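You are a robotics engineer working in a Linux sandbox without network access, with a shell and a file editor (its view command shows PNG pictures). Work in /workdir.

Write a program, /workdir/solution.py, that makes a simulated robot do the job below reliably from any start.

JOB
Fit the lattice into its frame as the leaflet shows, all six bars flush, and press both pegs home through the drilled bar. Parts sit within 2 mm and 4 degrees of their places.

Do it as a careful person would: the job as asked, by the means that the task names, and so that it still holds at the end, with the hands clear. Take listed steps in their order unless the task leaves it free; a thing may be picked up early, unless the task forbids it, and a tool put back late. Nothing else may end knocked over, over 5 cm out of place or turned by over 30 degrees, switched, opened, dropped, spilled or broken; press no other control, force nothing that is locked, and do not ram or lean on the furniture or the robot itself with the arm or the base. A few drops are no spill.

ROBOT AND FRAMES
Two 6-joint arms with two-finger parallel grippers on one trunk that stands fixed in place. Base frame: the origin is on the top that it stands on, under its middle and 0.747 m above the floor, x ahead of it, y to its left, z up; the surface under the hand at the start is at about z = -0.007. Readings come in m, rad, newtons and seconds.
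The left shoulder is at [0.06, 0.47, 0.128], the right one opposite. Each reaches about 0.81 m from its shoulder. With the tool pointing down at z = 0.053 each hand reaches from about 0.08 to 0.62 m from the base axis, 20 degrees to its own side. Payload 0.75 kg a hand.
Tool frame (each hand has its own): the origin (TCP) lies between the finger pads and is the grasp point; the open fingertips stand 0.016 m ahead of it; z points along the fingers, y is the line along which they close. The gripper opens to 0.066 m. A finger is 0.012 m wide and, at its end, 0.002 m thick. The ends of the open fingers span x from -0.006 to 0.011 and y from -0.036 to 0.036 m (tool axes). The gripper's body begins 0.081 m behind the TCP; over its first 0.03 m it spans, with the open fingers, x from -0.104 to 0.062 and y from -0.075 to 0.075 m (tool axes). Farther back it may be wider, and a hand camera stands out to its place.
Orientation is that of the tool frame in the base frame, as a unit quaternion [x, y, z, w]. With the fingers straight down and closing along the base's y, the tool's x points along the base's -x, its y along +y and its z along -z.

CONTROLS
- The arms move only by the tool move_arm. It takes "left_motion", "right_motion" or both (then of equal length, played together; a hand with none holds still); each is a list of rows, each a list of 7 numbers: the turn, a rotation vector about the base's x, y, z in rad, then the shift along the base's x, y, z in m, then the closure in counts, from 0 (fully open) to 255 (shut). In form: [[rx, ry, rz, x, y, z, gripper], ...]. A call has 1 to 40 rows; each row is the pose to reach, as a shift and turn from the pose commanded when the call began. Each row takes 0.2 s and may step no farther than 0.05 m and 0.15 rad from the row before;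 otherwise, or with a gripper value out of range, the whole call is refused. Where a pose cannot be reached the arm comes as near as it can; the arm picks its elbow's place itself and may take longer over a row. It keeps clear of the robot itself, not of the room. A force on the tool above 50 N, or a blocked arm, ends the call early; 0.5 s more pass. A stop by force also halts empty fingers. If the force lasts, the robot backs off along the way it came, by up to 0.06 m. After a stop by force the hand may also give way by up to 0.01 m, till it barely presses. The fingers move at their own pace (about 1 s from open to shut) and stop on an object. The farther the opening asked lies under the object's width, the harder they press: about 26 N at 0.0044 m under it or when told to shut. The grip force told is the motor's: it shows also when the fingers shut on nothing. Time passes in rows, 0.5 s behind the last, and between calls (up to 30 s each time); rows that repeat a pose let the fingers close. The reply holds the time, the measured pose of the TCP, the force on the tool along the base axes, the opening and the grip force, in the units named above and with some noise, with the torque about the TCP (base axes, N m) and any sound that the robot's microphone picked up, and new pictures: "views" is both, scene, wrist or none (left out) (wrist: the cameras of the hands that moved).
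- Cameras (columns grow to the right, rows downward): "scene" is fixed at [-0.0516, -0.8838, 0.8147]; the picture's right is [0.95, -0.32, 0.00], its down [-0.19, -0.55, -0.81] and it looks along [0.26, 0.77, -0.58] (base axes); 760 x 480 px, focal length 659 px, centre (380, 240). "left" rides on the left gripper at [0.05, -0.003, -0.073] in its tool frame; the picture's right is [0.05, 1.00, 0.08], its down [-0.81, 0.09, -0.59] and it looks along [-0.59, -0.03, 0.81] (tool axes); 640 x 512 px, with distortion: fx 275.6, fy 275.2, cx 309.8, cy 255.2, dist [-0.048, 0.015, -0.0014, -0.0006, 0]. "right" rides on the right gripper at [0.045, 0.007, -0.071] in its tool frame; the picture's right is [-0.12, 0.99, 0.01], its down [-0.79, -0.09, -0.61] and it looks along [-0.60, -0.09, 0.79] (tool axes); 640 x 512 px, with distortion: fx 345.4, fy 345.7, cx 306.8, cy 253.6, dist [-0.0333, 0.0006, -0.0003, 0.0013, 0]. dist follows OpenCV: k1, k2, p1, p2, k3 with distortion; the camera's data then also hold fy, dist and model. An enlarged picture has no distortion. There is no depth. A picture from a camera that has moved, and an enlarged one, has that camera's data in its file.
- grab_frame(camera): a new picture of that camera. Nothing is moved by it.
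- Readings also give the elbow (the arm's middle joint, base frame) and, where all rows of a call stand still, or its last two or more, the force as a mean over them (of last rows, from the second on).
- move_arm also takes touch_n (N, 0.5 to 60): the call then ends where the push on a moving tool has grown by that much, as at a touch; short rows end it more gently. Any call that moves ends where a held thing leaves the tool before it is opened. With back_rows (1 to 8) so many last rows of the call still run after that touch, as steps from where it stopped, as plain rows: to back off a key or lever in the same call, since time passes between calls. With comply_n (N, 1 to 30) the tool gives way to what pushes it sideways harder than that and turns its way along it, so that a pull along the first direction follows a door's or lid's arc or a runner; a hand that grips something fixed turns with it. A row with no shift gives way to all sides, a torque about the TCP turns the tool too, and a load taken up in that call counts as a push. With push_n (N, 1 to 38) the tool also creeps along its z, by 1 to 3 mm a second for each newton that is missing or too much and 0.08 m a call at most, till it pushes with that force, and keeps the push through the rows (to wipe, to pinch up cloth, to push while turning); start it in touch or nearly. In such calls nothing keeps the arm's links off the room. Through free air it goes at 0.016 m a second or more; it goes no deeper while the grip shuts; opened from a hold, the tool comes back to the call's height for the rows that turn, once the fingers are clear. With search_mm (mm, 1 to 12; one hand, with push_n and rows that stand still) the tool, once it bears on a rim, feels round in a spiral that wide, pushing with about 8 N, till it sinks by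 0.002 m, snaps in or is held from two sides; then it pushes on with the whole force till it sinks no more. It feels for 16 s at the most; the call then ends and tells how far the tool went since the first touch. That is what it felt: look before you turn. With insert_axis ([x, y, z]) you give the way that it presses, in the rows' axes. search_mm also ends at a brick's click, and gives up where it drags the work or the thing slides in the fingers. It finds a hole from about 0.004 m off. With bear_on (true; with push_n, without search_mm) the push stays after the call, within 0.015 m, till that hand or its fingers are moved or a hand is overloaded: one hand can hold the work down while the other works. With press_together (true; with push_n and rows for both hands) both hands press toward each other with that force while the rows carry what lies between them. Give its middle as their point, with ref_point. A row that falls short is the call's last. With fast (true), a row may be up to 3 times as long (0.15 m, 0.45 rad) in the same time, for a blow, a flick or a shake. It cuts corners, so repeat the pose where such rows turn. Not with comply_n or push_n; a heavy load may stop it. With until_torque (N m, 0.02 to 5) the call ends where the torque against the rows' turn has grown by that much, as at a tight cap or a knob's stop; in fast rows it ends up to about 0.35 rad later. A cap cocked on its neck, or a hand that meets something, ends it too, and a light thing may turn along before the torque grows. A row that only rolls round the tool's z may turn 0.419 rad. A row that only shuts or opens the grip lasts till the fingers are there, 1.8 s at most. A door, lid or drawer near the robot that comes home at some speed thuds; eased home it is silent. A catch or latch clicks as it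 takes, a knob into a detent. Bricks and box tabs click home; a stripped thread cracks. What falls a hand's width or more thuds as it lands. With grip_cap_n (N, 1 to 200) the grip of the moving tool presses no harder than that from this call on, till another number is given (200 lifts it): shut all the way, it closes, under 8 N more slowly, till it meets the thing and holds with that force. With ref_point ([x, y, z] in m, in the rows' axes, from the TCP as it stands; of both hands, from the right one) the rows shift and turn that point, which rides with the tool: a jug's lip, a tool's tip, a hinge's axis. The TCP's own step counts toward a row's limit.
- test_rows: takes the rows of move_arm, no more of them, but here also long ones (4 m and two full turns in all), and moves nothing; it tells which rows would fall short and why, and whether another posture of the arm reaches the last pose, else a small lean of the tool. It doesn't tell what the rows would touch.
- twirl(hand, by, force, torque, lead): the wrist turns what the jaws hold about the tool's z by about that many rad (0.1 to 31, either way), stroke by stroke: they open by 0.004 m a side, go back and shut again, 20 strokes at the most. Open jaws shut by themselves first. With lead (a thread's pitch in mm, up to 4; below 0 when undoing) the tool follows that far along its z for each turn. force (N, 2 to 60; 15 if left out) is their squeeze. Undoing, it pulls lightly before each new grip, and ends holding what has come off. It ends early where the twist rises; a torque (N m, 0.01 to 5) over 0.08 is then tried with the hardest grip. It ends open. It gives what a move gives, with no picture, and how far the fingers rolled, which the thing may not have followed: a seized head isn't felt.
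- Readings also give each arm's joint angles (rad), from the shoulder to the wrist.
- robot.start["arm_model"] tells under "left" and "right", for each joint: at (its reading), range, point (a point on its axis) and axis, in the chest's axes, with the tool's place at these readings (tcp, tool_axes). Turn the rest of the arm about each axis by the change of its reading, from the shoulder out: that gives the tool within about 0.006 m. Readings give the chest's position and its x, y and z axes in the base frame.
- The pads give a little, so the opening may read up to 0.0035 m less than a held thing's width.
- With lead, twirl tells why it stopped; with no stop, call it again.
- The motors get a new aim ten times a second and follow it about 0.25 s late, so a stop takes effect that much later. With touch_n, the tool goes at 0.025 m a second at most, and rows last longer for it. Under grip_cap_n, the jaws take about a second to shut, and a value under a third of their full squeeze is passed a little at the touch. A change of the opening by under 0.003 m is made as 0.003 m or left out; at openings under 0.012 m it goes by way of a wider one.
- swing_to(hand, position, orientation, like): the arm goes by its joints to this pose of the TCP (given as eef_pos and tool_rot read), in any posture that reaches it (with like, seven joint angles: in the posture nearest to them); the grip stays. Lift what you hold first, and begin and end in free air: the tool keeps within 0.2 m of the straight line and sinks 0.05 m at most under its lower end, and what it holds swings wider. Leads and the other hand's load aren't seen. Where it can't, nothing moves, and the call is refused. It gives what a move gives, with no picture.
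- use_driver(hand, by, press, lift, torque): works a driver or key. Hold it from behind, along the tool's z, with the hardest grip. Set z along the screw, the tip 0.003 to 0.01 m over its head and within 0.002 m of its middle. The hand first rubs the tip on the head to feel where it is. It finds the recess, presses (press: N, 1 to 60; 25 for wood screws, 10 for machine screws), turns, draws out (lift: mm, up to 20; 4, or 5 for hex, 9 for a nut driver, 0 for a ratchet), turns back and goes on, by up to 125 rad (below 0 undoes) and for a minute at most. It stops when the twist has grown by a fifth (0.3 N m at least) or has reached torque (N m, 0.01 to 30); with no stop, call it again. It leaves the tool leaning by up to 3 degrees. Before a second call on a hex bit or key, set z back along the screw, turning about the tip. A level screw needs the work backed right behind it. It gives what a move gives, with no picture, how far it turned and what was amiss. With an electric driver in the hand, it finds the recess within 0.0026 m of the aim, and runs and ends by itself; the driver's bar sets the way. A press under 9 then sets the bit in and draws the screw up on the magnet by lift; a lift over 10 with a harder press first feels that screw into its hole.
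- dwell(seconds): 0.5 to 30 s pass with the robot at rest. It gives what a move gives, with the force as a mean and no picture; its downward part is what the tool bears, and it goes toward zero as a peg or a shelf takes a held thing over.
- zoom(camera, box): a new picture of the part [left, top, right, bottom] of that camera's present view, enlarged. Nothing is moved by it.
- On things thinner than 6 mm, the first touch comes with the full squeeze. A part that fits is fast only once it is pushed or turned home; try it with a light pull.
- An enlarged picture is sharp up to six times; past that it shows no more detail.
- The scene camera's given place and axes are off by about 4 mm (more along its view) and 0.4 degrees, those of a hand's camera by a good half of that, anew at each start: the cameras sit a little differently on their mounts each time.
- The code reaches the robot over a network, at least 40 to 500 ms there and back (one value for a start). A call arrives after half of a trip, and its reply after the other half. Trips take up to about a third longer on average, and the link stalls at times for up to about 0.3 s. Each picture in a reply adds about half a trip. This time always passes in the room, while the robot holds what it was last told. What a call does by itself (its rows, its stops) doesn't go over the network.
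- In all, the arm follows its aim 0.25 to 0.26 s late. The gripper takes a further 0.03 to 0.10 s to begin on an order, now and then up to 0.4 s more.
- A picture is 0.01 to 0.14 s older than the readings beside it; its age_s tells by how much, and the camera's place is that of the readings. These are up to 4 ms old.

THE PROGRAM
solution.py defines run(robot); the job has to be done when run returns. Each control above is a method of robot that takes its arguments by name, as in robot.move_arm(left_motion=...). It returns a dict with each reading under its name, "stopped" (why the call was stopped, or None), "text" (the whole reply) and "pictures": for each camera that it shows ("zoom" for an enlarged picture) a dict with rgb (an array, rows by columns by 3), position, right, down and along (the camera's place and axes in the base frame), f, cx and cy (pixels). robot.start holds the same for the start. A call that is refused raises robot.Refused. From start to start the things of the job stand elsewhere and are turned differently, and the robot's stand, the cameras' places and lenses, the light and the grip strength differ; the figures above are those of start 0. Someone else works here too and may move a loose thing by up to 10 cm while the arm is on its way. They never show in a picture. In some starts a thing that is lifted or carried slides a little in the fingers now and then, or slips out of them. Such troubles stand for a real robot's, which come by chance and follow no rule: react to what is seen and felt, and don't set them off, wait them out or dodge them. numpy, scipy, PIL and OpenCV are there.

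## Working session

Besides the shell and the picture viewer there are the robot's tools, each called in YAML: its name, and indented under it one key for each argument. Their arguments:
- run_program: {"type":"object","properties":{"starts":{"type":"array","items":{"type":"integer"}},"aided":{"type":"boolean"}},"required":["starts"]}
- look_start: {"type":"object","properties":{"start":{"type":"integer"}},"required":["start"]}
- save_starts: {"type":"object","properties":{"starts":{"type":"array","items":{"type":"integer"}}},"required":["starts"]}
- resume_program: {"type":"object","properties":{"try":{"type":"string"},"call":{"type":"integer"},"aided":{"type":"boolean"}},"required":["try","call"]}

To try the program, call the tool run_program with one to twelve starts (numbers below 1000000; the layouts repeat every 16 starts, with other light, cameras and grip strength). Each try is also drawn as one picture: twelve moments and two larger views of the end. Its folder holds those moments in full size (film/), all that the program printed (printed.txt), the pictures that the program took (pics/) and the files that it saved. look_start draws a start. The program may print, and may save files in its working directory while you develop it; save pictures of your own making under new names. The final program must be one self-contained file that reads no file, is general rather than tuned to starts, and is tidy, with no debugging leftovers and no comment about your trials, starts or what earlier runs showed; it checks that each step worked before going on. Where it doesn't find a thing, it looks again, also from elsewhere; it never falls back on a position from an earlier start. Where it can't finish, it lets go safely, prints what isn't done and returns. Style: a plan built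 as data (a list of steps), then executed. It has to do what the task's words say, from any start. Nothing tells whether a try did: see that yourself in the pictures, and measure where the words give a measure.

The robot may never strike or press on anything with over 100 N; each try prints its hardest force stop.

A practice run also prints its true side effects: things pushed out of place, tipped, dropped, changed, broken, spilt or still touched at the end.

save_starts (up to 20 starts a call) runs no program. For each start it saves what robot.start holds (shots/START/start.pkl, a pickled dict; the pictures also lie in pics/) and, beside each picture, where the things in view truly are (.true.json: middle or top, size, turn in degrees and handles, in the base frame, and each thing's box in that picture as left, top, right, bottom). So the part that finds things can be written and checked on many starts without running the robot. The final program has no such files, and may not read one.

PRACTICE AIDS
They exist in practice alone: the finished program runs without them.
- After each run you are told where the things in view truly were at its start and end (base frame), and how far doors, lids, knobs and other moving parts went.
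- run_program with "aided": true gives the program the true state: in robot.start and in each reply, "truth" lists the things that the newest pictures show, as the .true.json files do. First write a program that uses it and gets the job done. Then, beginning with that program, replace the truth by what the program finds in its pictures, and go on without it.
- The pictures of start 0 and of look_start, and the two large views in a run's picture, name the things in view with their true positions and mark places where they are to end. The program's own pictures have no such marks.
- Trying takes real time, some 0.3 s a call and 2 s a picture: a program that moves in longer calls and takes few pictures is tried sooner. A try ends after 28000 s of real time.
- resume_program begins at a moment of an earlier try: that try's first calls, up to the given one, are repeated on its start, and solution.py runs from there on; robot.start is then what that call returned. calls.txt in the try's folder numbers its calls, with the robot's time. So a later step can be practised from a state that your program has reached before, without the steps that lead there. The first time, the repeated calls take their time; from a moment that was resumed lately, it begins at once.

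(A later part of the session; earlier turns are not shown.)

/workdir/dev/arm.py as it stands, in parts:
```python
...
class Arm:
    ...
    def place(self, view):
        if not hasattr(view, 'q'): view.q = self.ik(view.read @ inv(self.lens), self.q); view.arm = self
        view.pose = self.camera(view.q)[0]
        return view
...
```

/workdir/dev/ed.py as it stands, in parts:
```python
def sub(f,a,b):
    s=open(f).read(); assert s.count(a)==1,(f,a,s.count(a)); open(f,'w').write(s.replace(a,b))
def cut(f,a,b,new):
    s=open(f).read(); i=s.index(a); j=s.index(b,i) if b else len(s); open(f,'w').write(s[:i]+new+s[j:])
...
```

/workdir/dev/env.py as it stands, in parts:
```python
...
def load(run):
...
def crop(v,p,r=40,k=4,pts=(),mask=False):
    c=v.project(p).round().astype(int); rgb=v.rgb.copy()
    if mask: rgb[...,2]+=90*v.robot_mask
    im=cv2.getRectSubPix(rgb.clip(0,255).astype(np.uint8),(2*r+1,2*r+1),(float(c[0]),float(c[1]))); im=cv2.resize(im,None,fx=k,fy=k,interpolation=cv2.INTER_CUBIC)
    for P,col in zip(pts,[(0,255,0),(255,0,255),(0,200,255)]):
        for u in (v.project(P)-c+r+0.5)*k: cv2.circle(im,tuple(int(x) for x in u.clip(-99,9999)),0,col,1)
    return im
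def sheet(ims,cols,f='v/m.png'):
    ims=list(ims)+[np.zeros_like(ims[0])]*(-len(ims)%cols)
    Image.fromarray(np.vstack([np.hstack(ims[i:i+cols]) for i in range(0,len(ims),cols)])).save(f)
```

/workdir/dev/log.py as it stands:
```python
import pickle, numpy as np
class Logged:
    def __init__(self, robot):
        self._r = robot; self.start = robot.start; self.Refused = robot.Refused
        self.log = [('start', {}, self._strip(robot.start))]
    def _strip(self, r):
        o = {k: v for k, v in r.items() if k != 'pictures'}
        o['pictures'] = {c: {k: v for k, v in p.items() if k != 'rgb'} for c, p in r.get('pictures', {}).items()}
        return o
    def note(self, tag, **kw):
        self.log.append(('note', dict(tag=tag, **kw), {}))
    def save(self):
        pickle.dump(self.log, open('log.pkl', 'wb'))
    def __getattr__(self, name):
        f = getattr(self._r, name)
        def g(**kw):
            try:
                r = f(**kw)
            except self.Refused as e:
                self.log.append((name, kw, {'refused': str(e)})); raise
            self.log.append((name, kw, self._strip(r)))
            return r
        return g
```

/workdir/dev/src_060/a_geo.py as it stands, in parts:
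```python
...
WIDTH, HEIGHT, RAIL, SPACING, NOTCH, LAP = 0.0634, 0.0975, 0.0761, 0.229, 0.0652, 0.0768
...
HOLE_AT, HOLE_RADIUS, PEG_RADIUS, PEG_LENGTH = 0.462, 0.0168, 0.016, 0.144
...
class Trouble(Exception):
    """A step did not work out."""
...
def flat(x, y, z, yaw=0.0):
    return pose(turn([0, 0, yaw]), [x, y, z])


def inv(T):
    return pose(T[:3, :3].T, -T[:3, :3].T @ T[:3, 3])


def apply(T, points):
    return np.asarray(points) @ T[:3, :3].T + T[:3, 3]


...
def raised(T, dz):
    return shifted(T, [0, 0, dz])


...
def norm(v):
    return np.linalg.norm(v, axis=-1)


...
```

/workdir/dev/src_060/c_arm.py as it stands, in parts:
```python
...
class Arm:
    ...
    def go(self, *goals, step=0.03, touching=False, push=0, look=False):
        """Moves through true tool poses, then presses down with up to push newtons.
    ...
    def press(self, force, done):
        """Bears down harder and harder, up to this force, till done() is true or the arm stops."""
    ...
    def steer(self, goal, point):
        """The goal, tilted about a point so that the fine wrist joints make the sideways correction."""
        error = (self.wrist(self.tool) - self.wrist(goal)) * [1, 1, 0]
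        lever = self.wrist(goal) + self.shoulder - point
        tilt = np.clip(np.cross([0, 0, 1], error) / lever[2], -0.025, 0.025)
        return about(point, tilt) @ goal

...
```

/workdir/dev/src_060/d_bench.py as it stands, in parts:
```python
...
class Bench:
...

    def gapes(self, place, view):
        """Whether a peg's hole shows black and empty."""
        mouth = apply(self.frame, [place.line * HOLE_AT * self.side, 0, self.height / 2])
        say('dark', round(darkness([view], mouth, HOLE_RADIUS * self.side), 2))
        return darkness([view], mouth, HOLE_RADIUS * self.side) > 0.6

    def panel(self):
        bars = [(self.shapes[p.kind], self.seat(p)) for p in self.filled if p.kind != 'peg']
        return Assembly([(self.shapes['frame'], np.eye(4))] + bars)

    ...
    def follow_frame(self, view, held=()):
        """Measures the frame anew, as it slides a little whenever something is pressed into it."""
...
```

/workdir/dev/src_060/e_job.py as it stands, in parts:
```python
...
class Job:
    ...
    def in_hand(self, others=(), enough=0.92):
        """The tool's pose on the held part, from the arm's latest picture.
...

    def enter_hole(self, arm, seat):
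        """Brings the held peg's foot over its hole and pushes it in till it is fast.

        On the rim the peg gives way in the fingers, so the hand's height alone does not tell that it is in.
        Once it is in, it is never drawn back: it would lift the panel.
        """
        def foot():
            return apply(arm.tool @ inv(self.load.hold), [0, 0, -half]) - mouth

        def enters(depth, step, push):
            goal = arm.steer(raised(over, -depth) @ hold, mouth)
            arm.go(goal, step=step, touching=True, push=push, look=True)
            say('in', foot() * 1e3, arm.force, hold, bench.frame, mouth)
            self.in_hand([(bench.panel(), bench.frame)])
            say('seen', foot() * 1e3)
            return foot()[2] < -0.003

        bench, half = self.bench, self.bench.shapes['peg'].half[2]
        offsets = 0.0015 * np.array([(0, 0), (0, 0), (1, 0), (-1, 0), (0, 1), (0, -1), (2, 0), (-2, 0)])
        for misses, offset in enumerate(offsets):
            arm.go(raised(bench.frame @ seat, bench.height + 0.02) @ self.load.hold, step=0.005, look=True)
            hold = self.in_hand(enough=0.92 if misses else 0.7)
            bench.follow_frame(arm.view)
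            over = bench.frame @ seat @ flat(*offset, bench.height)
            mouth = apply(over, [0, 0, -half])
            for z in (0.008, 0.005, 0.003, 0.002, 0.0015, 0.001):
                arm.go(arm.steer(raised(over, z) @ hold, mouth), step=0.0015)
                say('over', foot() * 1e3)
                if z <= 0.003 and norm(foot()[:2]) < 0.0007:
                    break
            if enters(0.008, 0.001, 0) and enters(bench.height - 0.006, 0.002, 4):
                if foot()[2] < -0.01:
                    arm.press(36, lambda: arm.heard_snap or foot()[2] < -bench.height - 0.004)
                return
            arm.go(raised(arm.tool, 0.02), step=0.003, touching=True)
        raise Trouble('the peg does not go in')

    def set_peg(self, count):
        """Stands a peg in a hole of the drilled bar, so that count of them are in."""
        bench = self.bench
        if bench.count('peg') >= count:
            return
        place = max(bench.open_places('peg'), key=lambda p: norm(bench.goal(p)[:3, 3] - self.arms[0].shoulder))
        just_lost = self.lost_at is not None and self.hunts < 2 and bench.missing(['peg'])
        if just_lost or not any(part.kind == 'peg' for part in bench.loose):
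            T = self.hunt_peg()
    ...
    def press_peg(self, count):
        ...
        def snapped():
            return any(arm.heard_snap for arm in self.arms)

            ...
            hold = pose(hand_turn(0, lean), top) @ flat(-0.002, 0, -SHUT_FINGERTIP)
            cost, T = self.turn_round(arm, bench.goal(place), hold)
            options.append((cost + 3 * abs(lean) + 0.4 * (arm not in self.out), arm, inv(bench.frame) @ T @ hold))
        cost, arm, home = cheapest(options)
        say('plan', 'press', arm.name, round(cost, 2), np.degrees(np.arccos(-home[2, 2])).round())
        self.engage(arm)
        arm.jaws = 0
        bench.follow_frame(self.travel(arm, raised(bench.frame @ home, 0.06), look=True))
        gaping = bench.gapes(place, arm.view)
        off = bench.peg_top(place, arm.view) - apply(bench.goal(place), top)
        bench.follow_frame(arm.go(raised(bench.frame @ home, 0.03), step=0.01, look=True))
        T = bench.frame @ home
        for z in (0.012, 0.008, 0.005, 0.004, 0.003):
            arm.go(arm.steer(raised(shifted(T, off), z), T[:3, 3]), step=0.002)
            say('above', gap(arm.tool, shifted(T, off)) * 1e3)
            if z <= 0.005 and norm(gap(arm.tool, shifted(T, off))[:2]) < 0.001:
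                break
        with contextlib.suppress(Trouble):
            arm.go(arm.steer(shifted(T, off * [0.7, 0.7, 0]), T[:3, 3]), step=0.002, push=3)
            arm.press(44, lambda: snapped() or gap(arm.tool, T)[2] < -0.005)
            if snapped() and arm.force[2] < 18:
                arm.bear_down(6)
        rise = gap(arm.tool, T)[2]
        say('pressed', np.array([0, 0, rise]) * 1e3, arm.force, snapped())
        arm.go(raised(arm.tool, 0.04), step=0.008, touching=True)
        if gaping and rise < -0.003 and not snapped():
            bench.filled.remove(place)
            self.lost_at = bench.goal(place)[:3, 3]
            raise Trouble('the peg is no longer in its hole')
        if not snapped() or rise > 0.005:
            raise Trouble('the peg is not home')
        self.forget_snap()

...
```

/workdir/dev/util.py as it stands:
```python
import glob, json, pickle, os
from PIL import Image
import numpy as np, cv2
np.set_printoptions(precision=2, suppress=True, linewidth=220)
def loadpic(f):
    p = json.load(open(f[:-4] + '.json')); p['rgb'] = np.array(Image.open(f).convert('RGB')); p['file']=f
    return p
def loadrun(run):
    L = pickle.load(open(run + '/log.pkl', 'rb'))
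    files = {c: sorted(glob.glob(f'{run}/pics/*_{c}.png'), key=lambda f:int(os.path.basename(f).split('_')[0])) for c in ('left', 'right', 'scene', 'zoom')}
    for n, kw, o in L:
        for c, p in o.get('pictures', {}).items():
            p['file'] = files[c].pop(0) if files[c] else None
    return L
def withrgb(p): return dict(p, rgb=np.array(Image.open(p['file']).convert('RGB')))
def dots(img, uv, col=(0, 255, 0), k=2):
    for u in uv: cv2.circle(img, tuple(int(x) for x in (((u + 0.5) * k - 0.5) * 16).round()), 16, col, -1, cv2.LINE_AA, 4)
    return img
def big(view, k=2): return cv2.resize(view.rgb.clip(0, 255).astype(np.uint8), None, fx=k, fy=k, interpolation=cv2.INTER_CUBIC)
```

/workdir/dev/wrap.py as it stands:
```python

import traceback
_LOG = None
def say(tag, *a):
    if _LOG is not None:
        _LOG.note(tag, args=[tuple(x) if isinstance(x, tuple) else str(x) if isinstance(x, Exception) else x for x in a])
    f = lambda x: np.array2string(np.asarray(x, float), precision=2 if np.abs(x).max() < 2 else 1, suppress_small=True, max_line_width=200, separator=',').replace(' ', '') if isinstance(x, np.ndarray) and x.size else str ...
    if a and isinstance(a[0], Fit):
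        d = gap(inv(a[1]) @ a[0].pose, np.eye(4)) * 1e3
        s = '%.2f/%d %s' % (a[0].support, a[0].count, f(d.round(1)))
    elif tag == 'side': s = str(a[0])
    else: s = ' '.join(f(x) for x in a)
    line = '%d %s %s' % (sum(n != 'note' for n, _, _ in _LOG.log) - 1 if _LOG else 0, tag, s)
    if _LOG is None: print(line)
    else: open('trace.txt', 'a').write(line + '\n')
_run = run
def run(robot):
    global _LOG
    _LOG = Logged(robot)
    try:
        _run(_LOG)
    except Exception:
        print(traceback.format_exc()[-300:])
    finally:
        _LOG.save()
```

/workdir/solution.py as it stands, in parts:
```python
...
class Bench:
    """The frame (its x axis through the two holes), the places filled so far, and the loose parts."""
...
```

```bash
cd /workdir && cat dev/t45.py; ls /tmp/ins | head -60; cat dev/env.py
```

```text
from env import *
import env
env.say=lambda *a:None
out=[]
for run in sys.argv[2:]:
    try: job,V=load(run)
    except Exception as e: continue
    calls=[o for n,kw,o in job.log if n!='note']
    for i,v in enumerate(V):
        for n in v.notes:
            if n['tag']=='in' and len(n['args'])==5:
                foot,force,hold,frame,mouth=n['args']
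                t=calls[v.call].get('truth') or []; t=t if isinstance(t,list) else t['things']
                P=[x for x in t if 'dark peg' in x['name'] and norm(np.array(x['centre'])[:2]-mouth[:2])<0.04]
                seen=[m['args'][0] for m in v.notes if m['tag']=='seen']
                stage=2 if any(m['tag']=='in' for m in V[i-1].notes) else 1
                w=View.__new__(View); w.__dict__={k:x for k,x in v.__dict__.items() if k not in('arm','notes')}; w.rgb=w.rgb.astype(np.float16)
                out.append(dict(run=run[5:],call=v.call,stage=stage,foot=foot,force=force,hold=hold,frame=frame,mouth=mouth,view=w,L=job.L,tilt=min(P[0]['tilt'],180-P[0]['tilt']) if P else -1,seen=seen[0] if seen else None))
pickle.dump(out,open(sys.argv[1],'wb'))
053_start10.pkl
053_start11.pkl
053_start12.pkl
053_start13.pkl
053_start14.pkl
053_start2.pkl
053_start3.pkl
053_start4.pkl
053_start5.pkl
053_start6.pkl
053_start8.pkl
053_start9.pkl
054_start0.pkl
054_start10.pkl
054_start13.pkl
054_start14.pkl
054_start3.pkl
054_start4.pkl
054_start5.pkl
054_start6.pkl
054_start8.pkl
054_start9.pkl
055_start0.pkl
055_start11.pkl
055_start12.pkl
055_start13.pkl
055_start14.pkl
055_start15.pkl
055_start2.pkl
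055_start3.pkl
055_start4.pkl
055_start5.pkl
055_start7.pkl
055_start9.pkl
056_start1.pkl
056_start10.pkl
056_start14.pkl
056_start3.pkl
056_start4.pkl
056_start5.pkl
056_start8.pkl
059_start1.pkl
059_start13.pkl
059_start14.pkl
059_start2.pkl
059_start3.pkl
059_start6.pkl
059_start8.pkl
059_start9.pkl
061_start182.pkl
import sys,time,glob; sys.path.insert(0,'/workdir/dev')
exec(''.join(open(f).read() for f in sorted(glob.glob('/workdir/src/[a-z]_*.py'))+['/workdir/dev/log.py','/workdir/dev/wrap.py']))
from util import *; from mont import mont; from lay import layout
class Fake: pass
def load(run):
    Lg=loadrun(run); r=Fake(); r.start=dict(Lg[0][2]); P=dict(r.start['pictures'])
    for n,kw,o in Lg[1:3]:
        if n=='grab_frame': P.update(o['pictures']); o['pictures']={}
    if Lg[1][0]=='grab_frame': r.start.update(Lg[3][2])
    r.start['pictures']={c:withrgb(p) for c,p in P.items()}
    job=Job(r); arms=job.arms; V=[]; k=0
    for n,kw,o in Lg[1:]:
        if n=='note' and kw['tag']=='side':
            for a,(b,m) in zip(arms,kw['args'][1]): a.bias,a.mount=b,m
            job.L,job.FT=kw['args'][0],kw['args'][2]
    for n,kw,o in Lg[1:]:
        k+=n!='note'
        if n=='note' and V: V[-1].notes.append(kw)
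        for a in arms:
            if a.name in o.get('pictures',{}):
                o=dict(o,pictures={a.name:withrgb(o['pictures'][a.name])}); a.note(o); V.append(a.view); a.view.call=k; a.view.tool=a.tool; a.view.notes=[]
    job.log=Lg
    return job,V
def loadcal(s,n='009'):
    job,V=load(f'runs/{n}_start{s}'); FT,L,c=pickle.load(open(f'runs/{n}_start{s}/cal.pkl','rb'))
    for a,(b,m) in zip(job.arms,c): a.bias,a.mount=b,m
    for v in V: v.pose=v.arm.camera(v.joints)[0]
    return job,V,FT,L
def overlay(v,items,k=2):
    im=big(v,k)
    for (sh,T),col in zip(items,[(0,255,0),(255,0,255),(0,200,255),(255,255,0)]*5): dots(im,v.project(sh.edges(T,v)[0]).clip(-999,2000),col,k)
    return im
def fakebench(L):
    b=Bench.__new__(Bench); b.side=L; b.height=HEIGHT*L; b.shapes={k:make_shape(k,L) for k in ('frame','pale','brown','drilled','block','peg')}
    b.filled=[Place(k,l) for k in('pale','brown','drilled') for l in LINES[k]]; b.loose,b.block,b.vacated=[],[],[]
    return b
def crop(v,p,r=40,k=4,pts=(),mask=False):
    c=v.project(p).round().astype(int); rgb=v.rgb.copy()
    if mask: rgb[...,2]+=90*v.robot_mask
    im=cv2.getRectSubPix(rgb.clip(0,255).astype(np.uint8),(2*r+1,2*r+1),(float(c[0]),float(c[1]))); im=cv2.resize(im,None,fx=k,fy=k,interpolation=cv2.INTER_CUBIC)
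    for P,col in zip(pts,[(0,255,0),(255,0,255),(0,200,255)]):
        for u in (v.project(P)-c+r+0.5)*k: cv2.circle(im,tuple(int(x) for x in u.clip(-99,9999)),0,col,1)
    return im
def sheet(ims,cols,f='v/m.png'):
    ims=list(ims)+[np.zeros_like(ims[0])]*(-len(ims)%cols)
    Image.fromarray(np.vstack([np.hstack(ims[i:i+cols]) for i in range(0,len(ims),cols)])).save(f)
```

```bash
cd /workdir && cat > dev/t46.py <<'EOF'
from env import *
import env
R=[]
for f in sorted(glob.glob('/tmp/ins/*.pkl')): R+=pickle.load(open(f,'rb'))
print(len(R))
for i,r in enumerate(R):
    odd=(r['stage']==1 and (r['foot'][2]>-5.5 or r['tilt']>10 or r['seen'] is None or r['seen'][2]>-4.5)) or (r['stage']==2 and (r['foot'][2]>-11 or r['tilt']>8 or r['seen'] is None or r['seen'][2]>-10))
    if odd: print(i,r['run'],r['call'],r['stage'],np.round(r['foot'],1),np.round(r['force'],0),r['tilt'],None if r['seen'] is None else np.round(r['seen'],1))
for st in (1,2):
    z=np.array([r['foot'][2] for r in R if r['stage']==st]); F=np.array([r['force'][2] for r in R if r['stage']==st])
    print(st,len(z),np.percentile(z,[0,5,25,50,75,95,100]).round(1),np.percentile(F,[0,5,25,50,75,95,100]).round(1))
EOF
cd /workdir && PYTHONPATH=dev python3 dev/t46.py
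```

```text
Traceback (most recent call last):
  File "/workdir/dev/t46.py", line 1, in <module>
    from env import *
  File "/workdir/dev/env.py", line 2, in <module>
    exec(''.join(open(f).read() for f in sorted(glob.glob('/workdir/src/[a-z]_*.py'))+['/workdir/dev/log.py','/workdir/dev/wrap.py']))
    ~~~~^^^^^^^^^^^^^^^^^^^^^^^^^^^^^^^^^^^^^^^^^^^^^^^^^^^^^^^^^^^^^^^^^^^^^^^^^^^^^^^^^^^^^^^^^^^^^^^^^^^^^^^^^^^^^^^^^^^^^^^^^^^^^^
  File "<string>", line 10, in <module>
ModuleNotFoundError: No module named 'cv2'
```

```bash
cd /workdir && python3 dev/t46.py
```

```text
182
0 053_start10 156 1 [ 0.9 -1.8 -4.6] [ 1. -1.  3.] 0 None
1 053_start10 162 1 [ 1.3 -3.8 -0. ] [ 1. -4.  9.] 5 None
2 053_start10 172 1 [ 0.1  0.1 -7. ] [-2.  4.  4.] 14 None
3 053_start10 179 1 [ 3.4 -1.5  0.8] [-3.  6.  6.] 14 None
4 053_start10 188 1 [-0.9 -0.9 -9. ] [-2.  4.  2.] 12 None
5 053_start11 177 1 [ 1.4 -2.2 -1.1] [-1.  1.  6.] 4 None
6 053_start11 184 1 [ 1.3 -2.7 -0.5] [-0. -4.  8.] 3 None
7 053_start12 135 1 [ 1.8 -4.5 -0.2] [ 4. -8.  9.] 1 None
8 053_start12 143 1 [ 0.9 -2.  -1.1] [-0.  1.  6.] 5 None
9 053_start12 176 1 [ 6.2 -8.8  1.6] [ 3. -3. 20.] 4 None
10 053_start12 185 1 [  0.4   1.6 -10.5] [-1.  1.  5.] 3 None
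11 053_start12 195 1 [-1.7  0.2 -8.7] [-1.  1.  3.] 3 None
12 053_start12 203 1 [ 1.9  0.6 -5.7] [0. 1. 8.] 4 None
13 053_start13 141 1 [ 1.2 -2.9 -3.6] [ 2. -4.  4.] 2 None
14 053_start13 149 1 [ 1.2 -2.8  1. ] [-0.  3.  7.] 5 None
15 053_start13 159 1 [ 3.4 -3.7  8.2] [-4.  7. 14.] 11 None
16 053_start13 168 1 [-0.2 -3.9  0.6] [ 0.  3. 12.] 14 None
17 053_start13 176 1 [ 1.  -1.8  0.8] [-4.  9.  9.] 19 None
18 053_start13 185 1 [ 1.2 -0.4 -2.4] [ 0.  1. 10.] 22 None
19 053_start13 226 1 [ 4.6 -2.5  3.4] [ 4. -5. 12.] 2 None
20 053_start13 234 1 [ 1.5 -4.   2. ] [ 1. -1. 10.] 2 None
21 053_start13 241 1 [ 1.6 -2.9  2.3] [ 1. -0.  8.] 6 None
22 053_start13 247 1 [ 1.  -2.7  2.8] [ 3. -6.  9.] 11 None
23 053_start13 256 1 [ 1.6 -3.2  3.4] [-0. -2.  9.] 10 None
24 053_start13 265 1 [ 1.6 -2.6  3.8] [-2.  5. 11.] 10 None
25 053_start13 306 1 [ 2.  -3.7  3.7] [-1. -0. 10.] 0 None
26 053_start13 315 1 [ 1.4 -3.8  4. ] [ 0. -1. 11.] 2 None
27 053_start13 325 1 [ 0.5 -4.2  2.7] [ 0.  0. 10.] 11 None
28 053_start13 334 1 [ 2.3 -4.9  3.3] [ 1. -2. 11.] 14 None
29 053_start13 343 1 [ 0.3 -3.5  3.5] [-5. 11. 11.] 14 None
30 053_start13 349 1 [ 2.2 -4.4  4. ] [ 1. -1. 10.] 14 None
31 053_start14 142 1 [-0.3 -2.2 -6.4] [ 2. -2.  3.] 1 None
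32 053_start2 138 1 [ 0.   0.3 -9.5] [ 0. -4.  3.] 7 None
33 053_start3 158 1 [ 1.9 -2.1 -0.2] [-2.  5.  6.] 0 None
34 053_start3 164 1 [ 0.7 -2.9 -0.8] [ 1. -1.  7.] 2 None
35 053_start3 173 1 [-0.3  0.2 -8.3] [-0. -1.  4.] 1 None
36 053_start3 183 1 [ 1.   0.1 -8.5] [ 1. -1.  3.] 2 None
37 053_start4 140 1 [ 1.3 -2.2 -5.8] [-0. -2.  3.] 1 None
38 053_start5 140 1 [ 2.2 -2.6  0.5] [ 1. -2.  8.] 1 None
39 053_start5 146 1 [ 1.7  1.8 -7.8] [-6.  8.  3.] 1 None
40 053_start6 154 1 [ 2.4 -1.8 -1. ] [-1.  3. 14.] 1 None
41 053_start6 161 1 [ 2.  -2.6 -0.6] [-4.  4. 15.] 2 None
42 053_start6 169 1 [ 0.5 -0.9 -6. ] [1. 2. 7.] 13 None
43 053_start6 179 1 [-0.2 -0.8 -7.5] [ 1. -0.  5.] 21 None
44 053_start6 189 1 [ 0.3 -0.3 -7.8] [ 1. -0.  3.] 28 None
45 053_start6 196 1 [ 0.9  0.6 -8.6] [ 1. -0.  4.] 33 None
46 053_start6 251 1 [ 3.3 -3.  -1.2] [-0.  1. 14.] 1 None
47 053_start6 259 1 [ 0.1  0.4 -8.6] [-0. -1.  4.] 3 None
48 053_start8 151 1 [ 1.3 -2.3 -0. ] [ 2. -7.  6.] 2 None
49 053_start8 157 1 [ 0.4 -0.1 -6.4] [ 2. -3.  4.] 2 None
50 053_start9 133 1 [ 2.1 -3.3 -0.4] [ 1. -3. 10.] 2 None
51 053_start9 139 1 [-1.8  0.1 -9.4] [ 1. -1.  3.] 3 None
65 054_start3 211 1 [  6.9  22.  -10.6] [  8. -10.   2.] 51 [  5.9  17.3 -11.3]
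66 054_start3 213 2 [ -6.3  14.8 -24.6] [ 2. -4.  5.] 89 [ -6.5  14.4 -25.3]
77 054_start8 246 1 [-0.9 -1.2 -3.4] [ 2. -1.  8.] 3 [-1.5 -0.8 -7.7]
96 055_start13 229 2 [  4.8  -1.3 -15.3] [ 0. -3. 10.] 4 [ 4.5 -2.2 -7.6]
97 055_start14 167 1 [ 3.1 -1.5 -0.2] [-2.  0. 10.] 5 [ 5.8 -2.4  0.1]
98 055_start14 176 1 [ 9.9  1.9 -0.5] [ 0. 10.  9.] 29 [10.2  1.7 -0.1]
99 055_start14 183 1 [ 2.2  0.4 -1.5] [-1.  4.  9.] 23 [ 2.2  0.6 -1.6]
100 055_start14 194 1 [-3.  -9.8 35.4] [-6.  9. 44.] 3 [-2.9 -9.7 35.2]
109 055_start3 190 1 [ 2.  -1.7  0.3] [-0.  3.  8.] 2 [-0.6  0.4  1. ]
110 055_start3 199 1 [ 1.7 -2.7  1.2] [0. 0. 8.] 0 [ 3.4 -3.7  0. ]
115 055_start5 292 1 [ 0.9 -1.   1.4] [-3.  2.  7.] 4 [-2.3  0.9  1. ]
138 056_start5 186 1 [ 1.7 -2.  -0.5] [ 0. -1.  7.] 3 [ 1.7 -1.5 -0.6]
171 059_start9 168 1 [ 1.4 -2.3 -0.6] [-2.  6.  9.] 2 [ 1.  -1.9 -0.5]
174 059_start9 272 1 [-0.9  0.4 -5. ] [ 1. -1.  8.] 4 [-0.3  0.9 -5.3]
179 061_start182 184 2 [  5.1  -3.6 -13.9] [ 2.  1. 12.] 1 [-2.   0.7  1.1]
180 061_start182 232 1 [ 0.7 -3.4 -3.8] [ 0. -0. 11.] 11 [ 0.8 -3.9 -4.2]
181 061_start182 233 2 [  0.4  -3.5 -15.7] [ 0. -2.  8.] 49 [  0.4  -3.8 -15.2]
1 122 [-10.6  -9.9  -8.6  -7.5  -0.5   3.5  35.4] [ 1.7  2.2  2.9  3.8  8.  12.4 43.8]
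2 60 [-24.6 -22.  -18.  -16.1 -14.7 -12.8 -11.6] [ 4.7  6.7  8.6  9.9 11.4 13.5 16.3]
```

```bash
cd /workdir && cat > dev/t47.py <<'EOF'
from env import *
import env
R=[]
for f in sorted(glob.glob('/tmp/ins/*.pkl')): R+=pickle.load(open(f,'rb'))
ims=[]
for i in map(int,sys.argv[1:]):
    r=R[i]; v=r['view']; v.rgb=v.rgb.astype(np.float32)
    L=r['L']; ring=np.array([[np.cos(a),np.sin(a),0] for a in np.arange(16)*np.pi/8])*HOLE_RADIUS*L
    fr=r['frame']; m=min(apply(fr,[[s*HOLE_AT*L,0,HEIGHT*L/2] for s in(-1,1)]),key=lambda p:norm(p-r['mouth']))
    v.rgb*=160/np.percentile(v.rgb,75)
    im=crop(v,m+[0,0,0.008],45,3,[m+ring])
    cv2.putText(im,f"{i} s{r['stage']} {r['foot'][2]:.0f} F{r['force'][2]:.0f} t{r['tilt']}",(2,12),0,0.45,(255,255,0),1)
    ims.append(im)
sheet(ims,5)
EOF
python3 dev/t47.py 77 96 97 98 99 109 110 115 138 171 174 178 179 180 181 60 61 62 63 64
```

```text
(no output)
```

View /workdir/v/m.png

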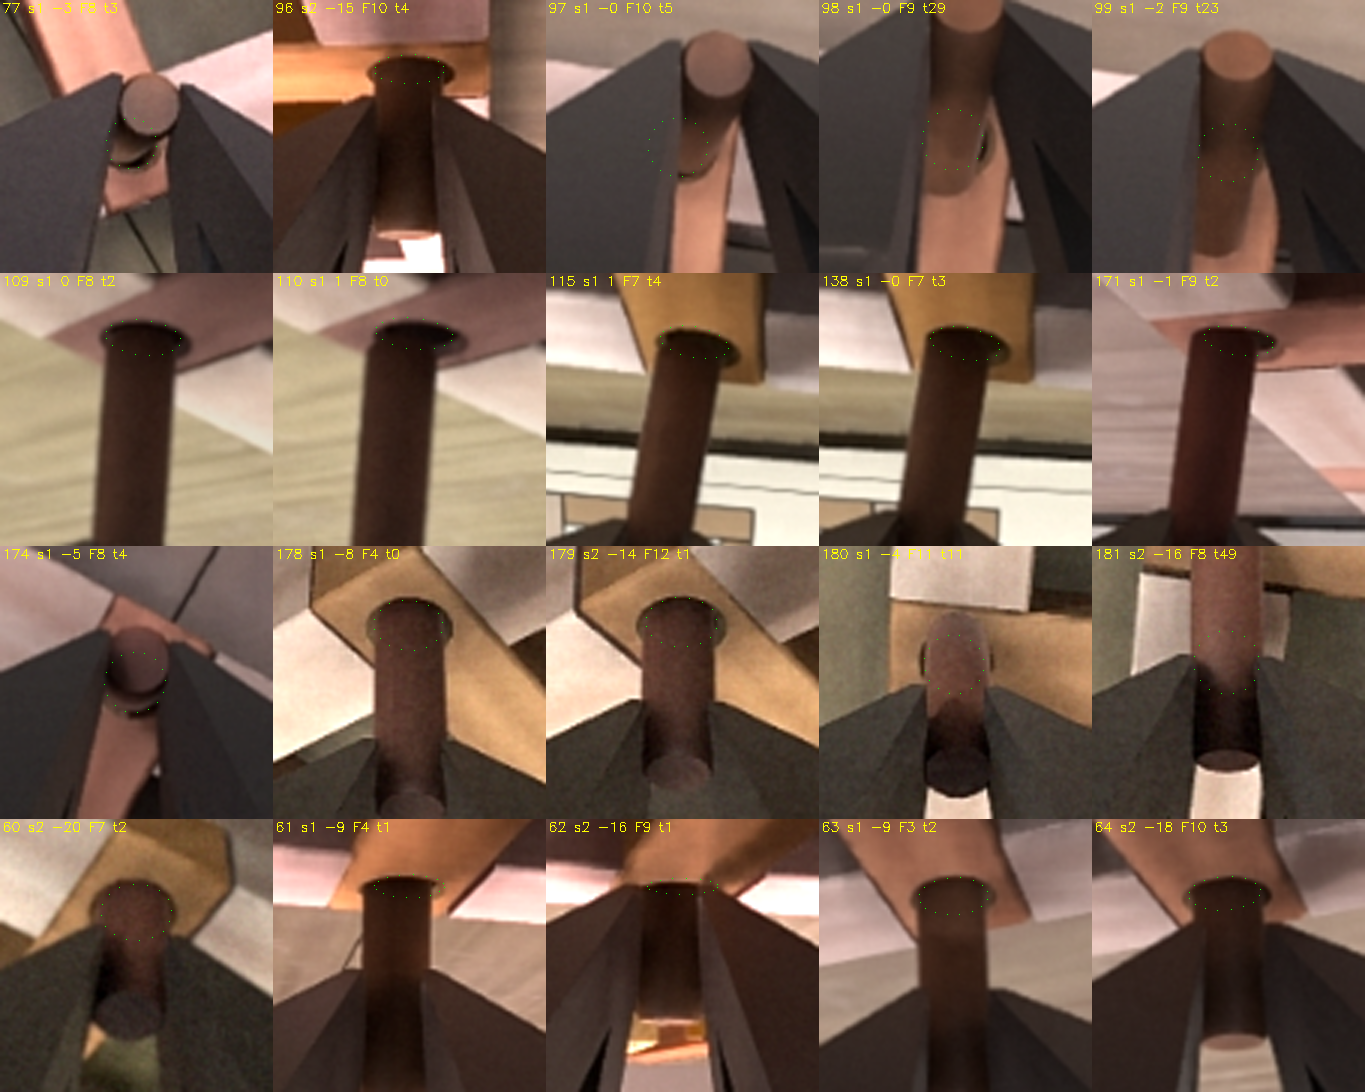

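```bash
cd /workdir && python3 dev/t47.py 0 2 4 12 13 18 31 32 37 39 42 43 44 45 49 65 66 100 10 11
```

```text
(no output)
```

View /workdir/v/m.png

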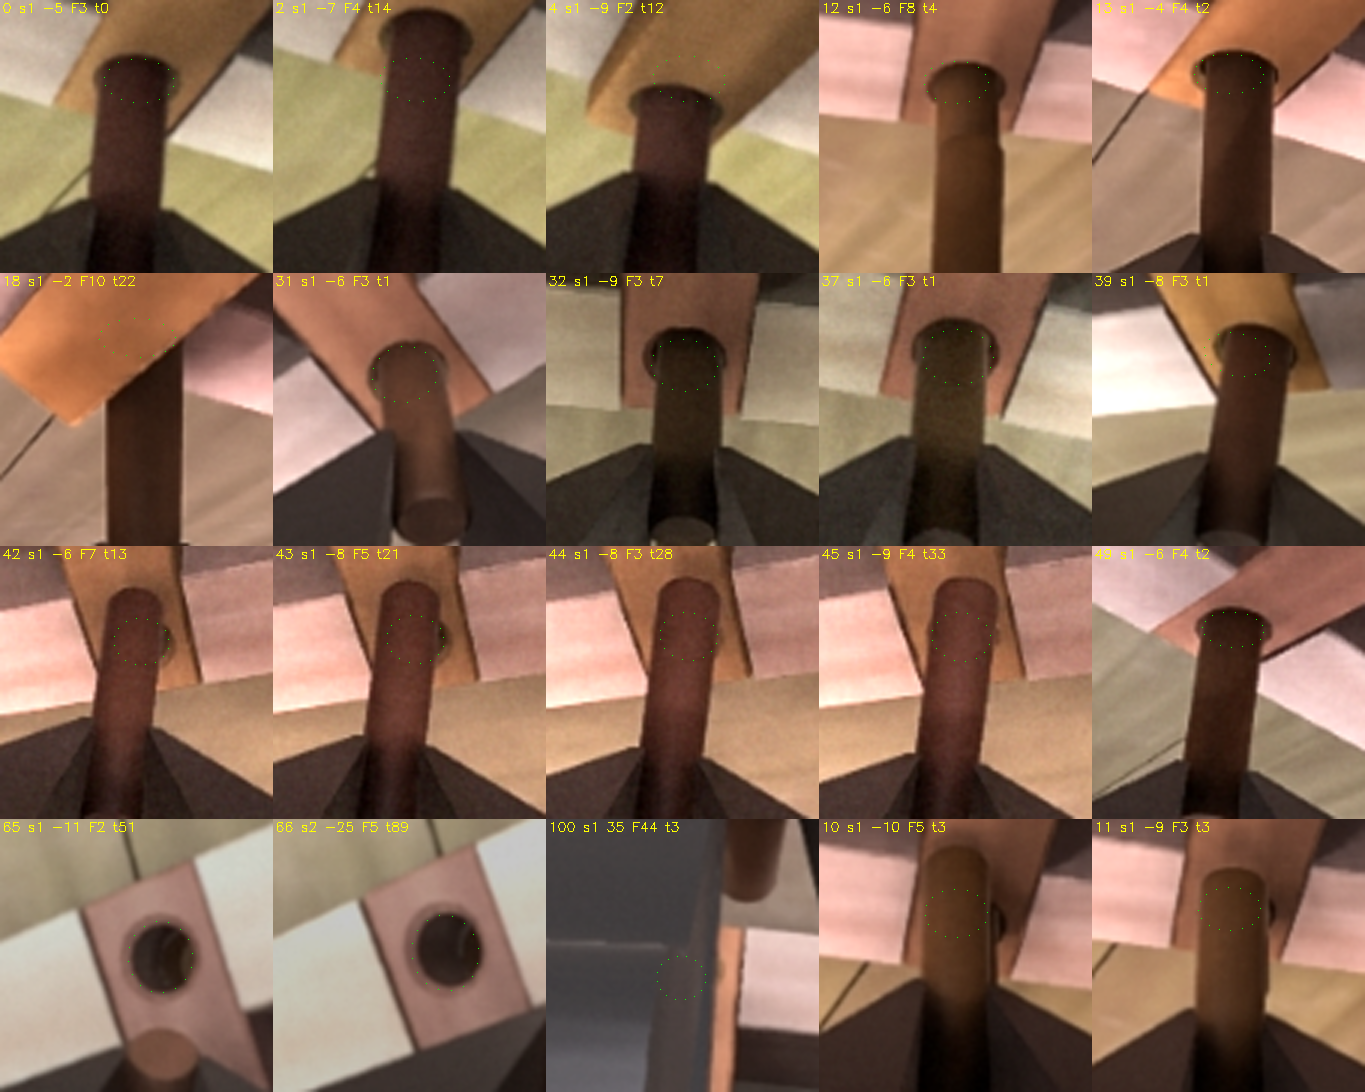

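```bash
cd /workdir && cat > dev/t48.py <<'EOF'
from env import *
import env
R=[]
for f in sorted(glob.glob('/tmp/ins/*.pkl')): R+=pickle.load(open(f,'rb'))
rows=[]
for i,r in enumerate(R):
    if r['stage']==1 and r['seen'] is not None:
        s=r['seen']; f=r['foot']
        rows.append((round(s[2]+norm(s[:2]),1),round(f[2]+norm(f[:2]),1),round(s[2],1),round(f[2],1),round(r['force'][2]),r['tilt'],i))
for x in sorted(rows)[35:]: print(*x)
EOF
python3 dev/t48.py; ls runs | sed 's/_start.*//' | sort | uniq -c | tail -12
```

```text
-6.0 -6.2 -6.7 -6.7 3 2 105
-6.0 -1.8 -7.7 -3.4 8 3 77
-5.8 -8.5 -10.0 -9.1 3 1 120
-5.7 -7.4 -7.9 -8.0 4 1 169
-5.6 -7.2 -7.7 -7.6 3 1 89
-5.5 -8.4 -12.4 -8.9 3 1 163
-5.5 -8.1 -9.3 -8.5 3 1 79
-5.3 -6.3 -8.1 -7.1 4 3 134
-5.2 -5.2 -6.5 -6.8 3 2 52
-4.6 -7.6 -6.0 -9.1 4 1 61
-4.4 -4.0 -5.3 -5.0 8 4 174
-4.1 -8.3 -9.5 -9.3 2 0 151
-3.8 -8.4 -8.7 -9.1 5 1 176
-3.8 -7.0 -8.5 -7.9 4 1 161
-3.3 -8.3 -7.9 -9.3 4 5 95
-3.1 -5.3 -7.6 -6.3 3 0 59
-2.9 -5.8 -7.7 -7.0 3 4 155
-2.7 -7.2 -7.6 -8.0 4 0 178
-0.8 -8.4 -10.0 -8.8 4 1 57
-0.4 -8.1 -7.2 -8.3 4 0 73
-0.4 -7.6 -7.4 -7.9 2 3 85
-0.2 -6.2 -7.4 -7.3 4 2 124
-0.2 -0.3 -4.2 -3.8 11 11 180
0.7 0.7 -1.6 -1.5 9 23 99
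1.4 -6.5 -6.9 -7.3 4 1 153
1.6 2.0 -0.5 -0.6 9 2 171
1.6 2.1 -0.6 -0.5 7 3 138
1.7 2.9 1.0 0.3 8 2 109
3.0 -8.0 -7.0 -8.3 3 1 136
3.5 2.7 1.0 1.4 7 4 115
5.1 4.4 0.0 1.2 8 0 110
6.4 3.3 0.1 -0.2 10 5 97
7.0 12.5 -11.3 -10.6 2 51 65
10.2 9.7 -0.1 -0.5 9 29 98
45.3 45.7 35.2 35.4 44 3 100
      1 050
      1 051
      1 052
     12 053
     12 054
     12 055
     10 056
      1 057
     12 058
      8 059
     12 060
      1 061
```

```bash
cd /workdir && cat > /tmp/e1.py <<'EOF'
import sys; sys.path.insert(0,'/workdir/dev')
from ed import *
cut(J,"    def enter_hole(self, arm, seat):","    def set_peg(self, count):",'''    def enter_hole(self, arm, seat):
        """Brings the held peg's foot over its hole and pushes it in till it is fast."""
        def foot(hold):
            return apply(arm.tool @ inv(hold), [0, 0, -half]) - mouth

        def is_in():
            """On the rim the peg skids aside, or gives way in the fingers so that its foot shows beside the hole."""
            felt, seen = foot(hold), foot(self.in_hand([(bench.panel(), bench.frame)]))
            say('in', felt * 1e3, arm.force, hold, bench.frame, mouth)
            say('seen', seen * 1e3)
            return felt[2] + norm(felt[:2]) < -0.0025 and (seen[2] < -0.003 or norm(seen[:2]) < 0.0025)

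        bench, half = self.bench, self.bench.shapes['peg'].half[2]
        offsets = 0.0015 * np.array([(0, 0), (0, 0), (1, 0), (-1, 0), (0, 1), (0, -1), (2, 0), (-2, 0)])
        for misses, offset in enumerate(offsets):
            arm.go(raised(bench.frame @ seat, bench.height + 0.02) @ self.load.hold, step=0.005, look=True)
            try:
                bench.follow_frame(arm.view)
            except Trouble:
                if misses:  # the panel has come up with the peg, so that is in after all
                    break
                raise
            hold = self.in_hand(enough=0.92 if misses else 0.7)
            over = bench.frame @ seat @ flat(*offset, bench.height)
            mouth = apply(over, [0, 0, -half])
            for z in (0.008, 0.005, 0.003, 0.002, 0.0015, 0.001):
                arm.go(arm.steer(raised(over, z) @ hold, mouth), step=0.0015)
                say('over', foot(hold) * 1e3)
                if z <= 0.003 and norm(foot(hold)[:2]) < 0.0007:
                    break
            arm.go(arm.steer(raised(over, -0.008) @ hold, mouth), step=0.001, touching=True, look=True)
            if is_in():
                break
            arm.go(raised(arm.tool, 0.02), step=0.003, touching=True)
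        else:
            raise Trouble('the peg does not go in')
        arm.go(arm.steer(raised(over, 0.006 - bench.height) @ hold, mouth), step=0.002, push=4)
        say('deep', foot(hold) * 1e3, arm.force)
        if foot(hold)[2] < -0.01:
            arm.press(36, lambda: arm.heard_snap or foot(hold)[2] < -bench.height - 0.004)

''')
EOF
python3 /tmp/e1.py; cat dev/ed.py; sed -n '/def enter_hole/,/def press_peg/p' src/e_job.py | tail -45
```

```text
def sub(f,a,b):
    s=open(f).read(); assert s.count(a)==1,(f,a,s.count(a)); open(f,'w').write(s.replace(a,b))
def cut(f,a,b,new):
    s=open(f).read(); i=s.index(a); j=s.index(b,i) if b else len(s); open(f,'w').write(s[:i]+new+s[j:])
A,B,C,D,J=['/workdir/src/'+x for x in ('a_geo.py','b_vis.py','c_arm.py','d_bench.py','e_job.py')]
                    break
            arm.go(arm.steer(raised(over, -0.008) @ hold, mouth), step=0.001, touching=True, look=True)
            if is_in():
                break
            arm.go(raised(arm.tool, 0.02), step=0.003, touching=True)
        else:
            raise Trouble('the peg does not go in')
        arm.go(arm.steer(raised(over, 0.006 - bench.height) @ hold, mouth), step=0.002, push=4)
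        say('deep', foot(hold) * 1e3, arm.force)
        if foot(hold)[2] < -0.01:
            arm.press(36, lambda: arm.heard_snap or foot(hold)[2] < -bench.height - 0.004)

    def set_peg(self, count):
        """Stands a peg in a hole of the drilled bar, so that count of them are in."""
        bench = self.bench
        if bench.count('peg') >= count:
            return
        place = max(bench.open_places('peg'), key=lambda p: norm(bench.goal(p)[:3, 3] - self.arms[0].shoulder))
        just_lost = self.lost_at is not None and self.hunts < 2 and bench.missing(['peg'])
        if just_lost or not any(part.kind == 'peg' for part in bench.loose):
            T = self.hunt_peg()
            if bench.is_in_hole(place, T):
                bench.filled.append(place)
                return
            arm, hold, T, goal = self.approach_lost_peg(T, bench.goal(place))
        else:
            arm, hold, T, goal = self.approach_peg(bench.goal(place))
        hold, seat = self.grasp(arm, 'peg', T, hold), inv(bench.frame) @ goal
        if not bench.is_over_frame(goal):
            spot = flat(*goal[:3, 3], yaw_of(goal))
            self.load = Load(arm, 'peg', spot, inv(spot) @ goal @ hold)
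            self.put_down(spot)
            raise Trouble('the peg had to be laid in the open first')
        standing = flat(*T[:2, 3], max(T[2, 3], bench.table() + bench.shapes['peg'].half[2]), yaw_of(T @ hold))
        self.load = Load(arm, 'peg', standing, hold)
        arm.go(raised(T, 0.03) @ hold, step=0.005, touching=True)
        self.forget_snap()
        bench.follow_frame(arm.go(raised(T, 0.05) @ hold, raised(goal, CARRY_HEIGHT) @ hold, step=0.02, look=True))
        self.in_hand(enough=0.7)
        self.enter_hole(arm, seat)
        self.load = None
        bench.filled.append(place)
        self.let_go(arm)

    def press_peg(self, count):
```

```bash
cd /workdir && grep -n -E "pressed|TROUBLE|dark|^.*peg " runs/061_start182/trace.txt | tail -60 | cut -c1-170; cat runs/0{53,54,55,56,58,59}_start*/trace.txt | grep pressed | awk '{print $0}' | cut -c1-80 | sort | uniq | head -0; cat runs/0{54,55,56,58,59}_start*/trace.txt | grep pressed | grep False | cut -c1-100
```

```text
136:139 plan peg left 0.18 18.0 [-1.4,-17.1]
138:140 peg 0.74/25 [0.3,-0.2,-0.,-0.1,0.2,-0.1]
140:141 peg 0.97/33 [0.1,0.2,0.1,-1.2,0.6,0.]
175:161 dark 0.45
176:161 peg 0.96/27 [-0.,0.6,6.4,-44.4,-9.1,-0.3]
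181:167 pressed [0.,0.,-2.8] [0.9,-0.6,12.3] True
182:168 plan peg left 1.06 26.0 [-0.1,-31.6]
184:169 peg 0.88/30 [0.2,0.3,0.2,-1.6,1.4,0.]
186:170 peg 1.00/34 [0.1,-0.,0.2,-0.1,0.8,-0.]
219:186 TROUBLE the frame is not where it was
228:221 peg 0.89/34 [0.1,0.,0.7,-1.1,5.5,0.]
263:242 TROUBLE the frame is not where it was
270:255 dark 0.09
271:255 peg 0.79/30 [-1.3,-0.2,16.2,11.5,-78.4,-0.2]
278:262 pressed [0.,0.,-7.1] [1.3,-1.1,3.2] False
279:263 TROUBLE the peg is not home
286:279 dark 0.11
287:279 peg 0.78/18 [-2.4,-0.3,0.4,20.4,-145.2,-0.1]
293:285 pressed [0.,0.,-5.2] [1.6,0.2,3.9] False
294:286 TROUBLE the peg is not home
301:302 dark 0.1
302:302 peg 0.66/25 [0.,-0.1,16.5,6.3,-6.9,0.]
308:308 pressed [0.,0.,-5.1] [0.2,-0.9,3.4] False
309:309 TROUBLE the peg is not home
316:325 dark 0.13
317:325 peg 0.68/23 [0.1,0.,11.8,-2.,-1.7,0.]
323:331 pressed [0.,0.,-5.6] [-1.,0.4,2.2] False
324:332 TROUBLE the peg is not home
331:348 dark 0.14
332:348 peg 0.78/18 [2.5,0.2,0.6,-11.5,145.9,-0.1]
338:354 pressed [0.,0.,-5.5] [0.8,-2.5,2.2] False
339:355 TROUBLE the peg is not home
346:371 dark 0.15
347:371 peg 0.79/27 [1.1,0.,12.2,-5.6,74.5,0.1]
354:378 pressed [0.,0.,-7.5] [0.1,-0.3,3.1] False
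355:379 TROUBLE the peg is not home
362:395 dark 0.14
363:395 peg 0.77/20 [2.5,0.3,4.2,-16.4,151.5,0.7]
370:402 pressed [0.,0.,-7.] [-0.6,-0.4,1.8] False
371:403 TROUBLE the peg is not home
378:419 dark 0.15
379:419 peg 0.63/24 [0.1,-0.1,16.4,4.5,-1.7,-0.]
385:425 pressed [0.,0.,-5.1] [1.1,-0.4,3.6] False
386:426 TROUBLE the peg is not home
232 pressed [0.,0.,-5.3] [0.5,-0.9,2.4] False
254 pressed [0.,0.,-5.6] [1.2,1.5,3.] False
276 pressed [0.,0.,-5.8] [1.,0.6,3.4] False
299 pressed [0.,0.,-11.4] [-0.2,-0.7,1.4] False
321 pressed [0.,0.,-5.3] [1.,1.6,3.1] False
345 pressed [0.,0.,-10.1] [2.,1.3,1.5] False
367 pressed [0.,0.,-5.7] [0.1,0.4,3.3] False
315 pressed [0.,0.,43.9] [7.3,9.2,5.8] False
358 pressed [0.,0.,30.8] [-3.2,-1.9,0.6] False
410 pressed [0.,0.,146.] [20.9,11.4,13.6] False
```

```bash
cd /workdir && cat > /tmp/e2.py <<'EOF'
import sys; sys.path.insert(0,'/workdir/dev')
from ed import *
sub(J,"        gaping = bench.gapes(place, arm.view)\n","")
sub(J,"        if gaping and rise < -0.003 and not snapped():","        if rise < -0.003 and not snapped():")
sub(J,"raise Trouble('the peg is no longer in its hole')","raise Trouble('the fingertips did not meet the peg')")
cut(D,"    def gapes(self, place, view):","    def panel(self):","")
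EOF
python3 /tmp/e2.py; cat dev/build.sh dev/resume2.py dev/pegdrop.py dev/wrap.py
```

```text
cd /workdir; cat src/[a-z]_*.py $1 dev/log.py dev/wrap.py > solution.py; python3 -m py_compile solution.py

# practice only: for resumed tries
del PLAN[4:]
_init = Job.__init__
def _init2(self, robot):
    start = dict(robot.start); start['pictures'] = {}
    for name in ('left', 'right'):
        reply = robot.grab_frame(camera=name)
        start['pictures'].update(reply['pictures'])
    reply = robot.dwell(seconds=0.5)
    start.update({k: v for k, v in reply.items() if k != 'pictures'})
    robot.start = start
    _init(self, robot)
Job.__init__ = _init2

# practice only: lets each peg go once on its way
_approach = Job.approach_peg
def _dropping(self, goal):
    arm, hold, T, goal = _approach(self, goal)
    if not hasattr(self, 'rng'):
        self.rng, self.drops = np.random.default_rng(int(abs(self.arms[0].bias[1]) * 1e8)), 0
    self.drops += 1
    if self.drops > 2:
        return arm, hold, T, goal
    hold = self.grasp(arm, 'peg', T, hold)
    self.load = Load(arm, 'peg', T, hold)
    arm.go(raised(T, 0.03) @ hold, step=0.005, touching=True)
    line = arm.line(raised(T, 0.05) @ hold, raised(goal, CARRY_HEIGHT) @ hold, 0.01)
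    over = [i for i, S in enumerate(line) if self.bench.is_over_frame(flat(*S[:2, 3], 0))] + [len(line)]
    i = int(self.rng.uniform(0.15, 1) * over[0]) if self.drops == 1 else int(self.rng.uniform(0, 1) * len(line))
    S = line[i]
    arm.go(line[0], S, step=0.02)
    arm.jaws = 0.03
    arm.go(shifted(S, [0.004, -0.012, 0]), step=0.005)
    raise Trouble('TEST DROP')
Job.approach_peg = _dropping

import traceback
_LOG = None
def say(tag, *a):
    if _LOG is not None:
        _LOG.note(tag, args=[tuple(x) if isinstance(x, tuple) else str(x) if isinstance(x, Exception) else x for x in a])
    f = lambda x: np.array2string(np.asarray(x, float), precision=2 if np.abs(x).max() < 2 else 1, suppress_small=True, max_line_width=200, separator=',').replace(' ', '') if isinstance(x, np.ndarray) and x.size else str(x)
    if a and isinstance(a[0], Fit):
        d = gap(inv(a[1]) @ a[0].pose, np.eye(4)) * 1e3
        s = '%.2f/%d %s' % (a[0].support, a[0].count, f(d.round(1)))
    elif tag == 'side': s = str(a[0])
    else: s = ' '.join(f(x) for x in a)
    line = '%d %s %s' % (sum(n != 'note' for n, _, _ in _LOG.log) - 1 if _LOG else 0, tag, s)
    if _LOG is None: print(line)
    else: open('trace.txt', 'a').write(line + '\n')
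_run = run
def run(robot):
    global _LOG
    _LOG = Logged(robot)
    try:
        _run(_LOG)
    except Exception:
        print(traceback.format_exc()[-300:])
    finally:
        _LOG.save()
```

```bash
cd /workdir && cat > dev/miss.py <<'EOF'

# practice only: misses each hole once, and the second peg's top once
_rng = None
def _miss(arm):
    global _rng
    _rng = _rng or np.random.default_rng(int(abs(arm.bias[1]) * 1e8))
    a, r = _rng.uniform(0, 2 * np.pi), _rng.uniform(1.2, 2.2)
    say('MISS', np.array([np.cos(a), np.sin(a)]) * r * 1.5)
    return r * np.cos(a), r * np.sin(a)
_top = Bench.peg_top
def _wrong_top(self, place, view):
    self.presses = getattr(self, 'presses', 0) + 1
    top = _top(self, place, view)
    return top - (self.presses == 2) * place.line * 0.025 * self.frame[:3, 0]
Bench.peg_top = _wrong_top
EOF
sh dev/build.sh dev/miss.py && sed -i 's/offsets = 0.0015 \* np.array(\[(0, 0), (0, 0),/offsets = 0.0015 * np.array([_miss(arm), (0, 0), (0, 0),/' solution.py && grep -n "_miss(arm)" solution.py
```

```text
1709:        offsets = 0.0015 * np.array([_miss(arm), (0, 0), (0, 0), (1, 0), (-1, 0), (0, 1), (0, -1), (2, 0), (-2, 0)])
1891:def _miss(arm):
```

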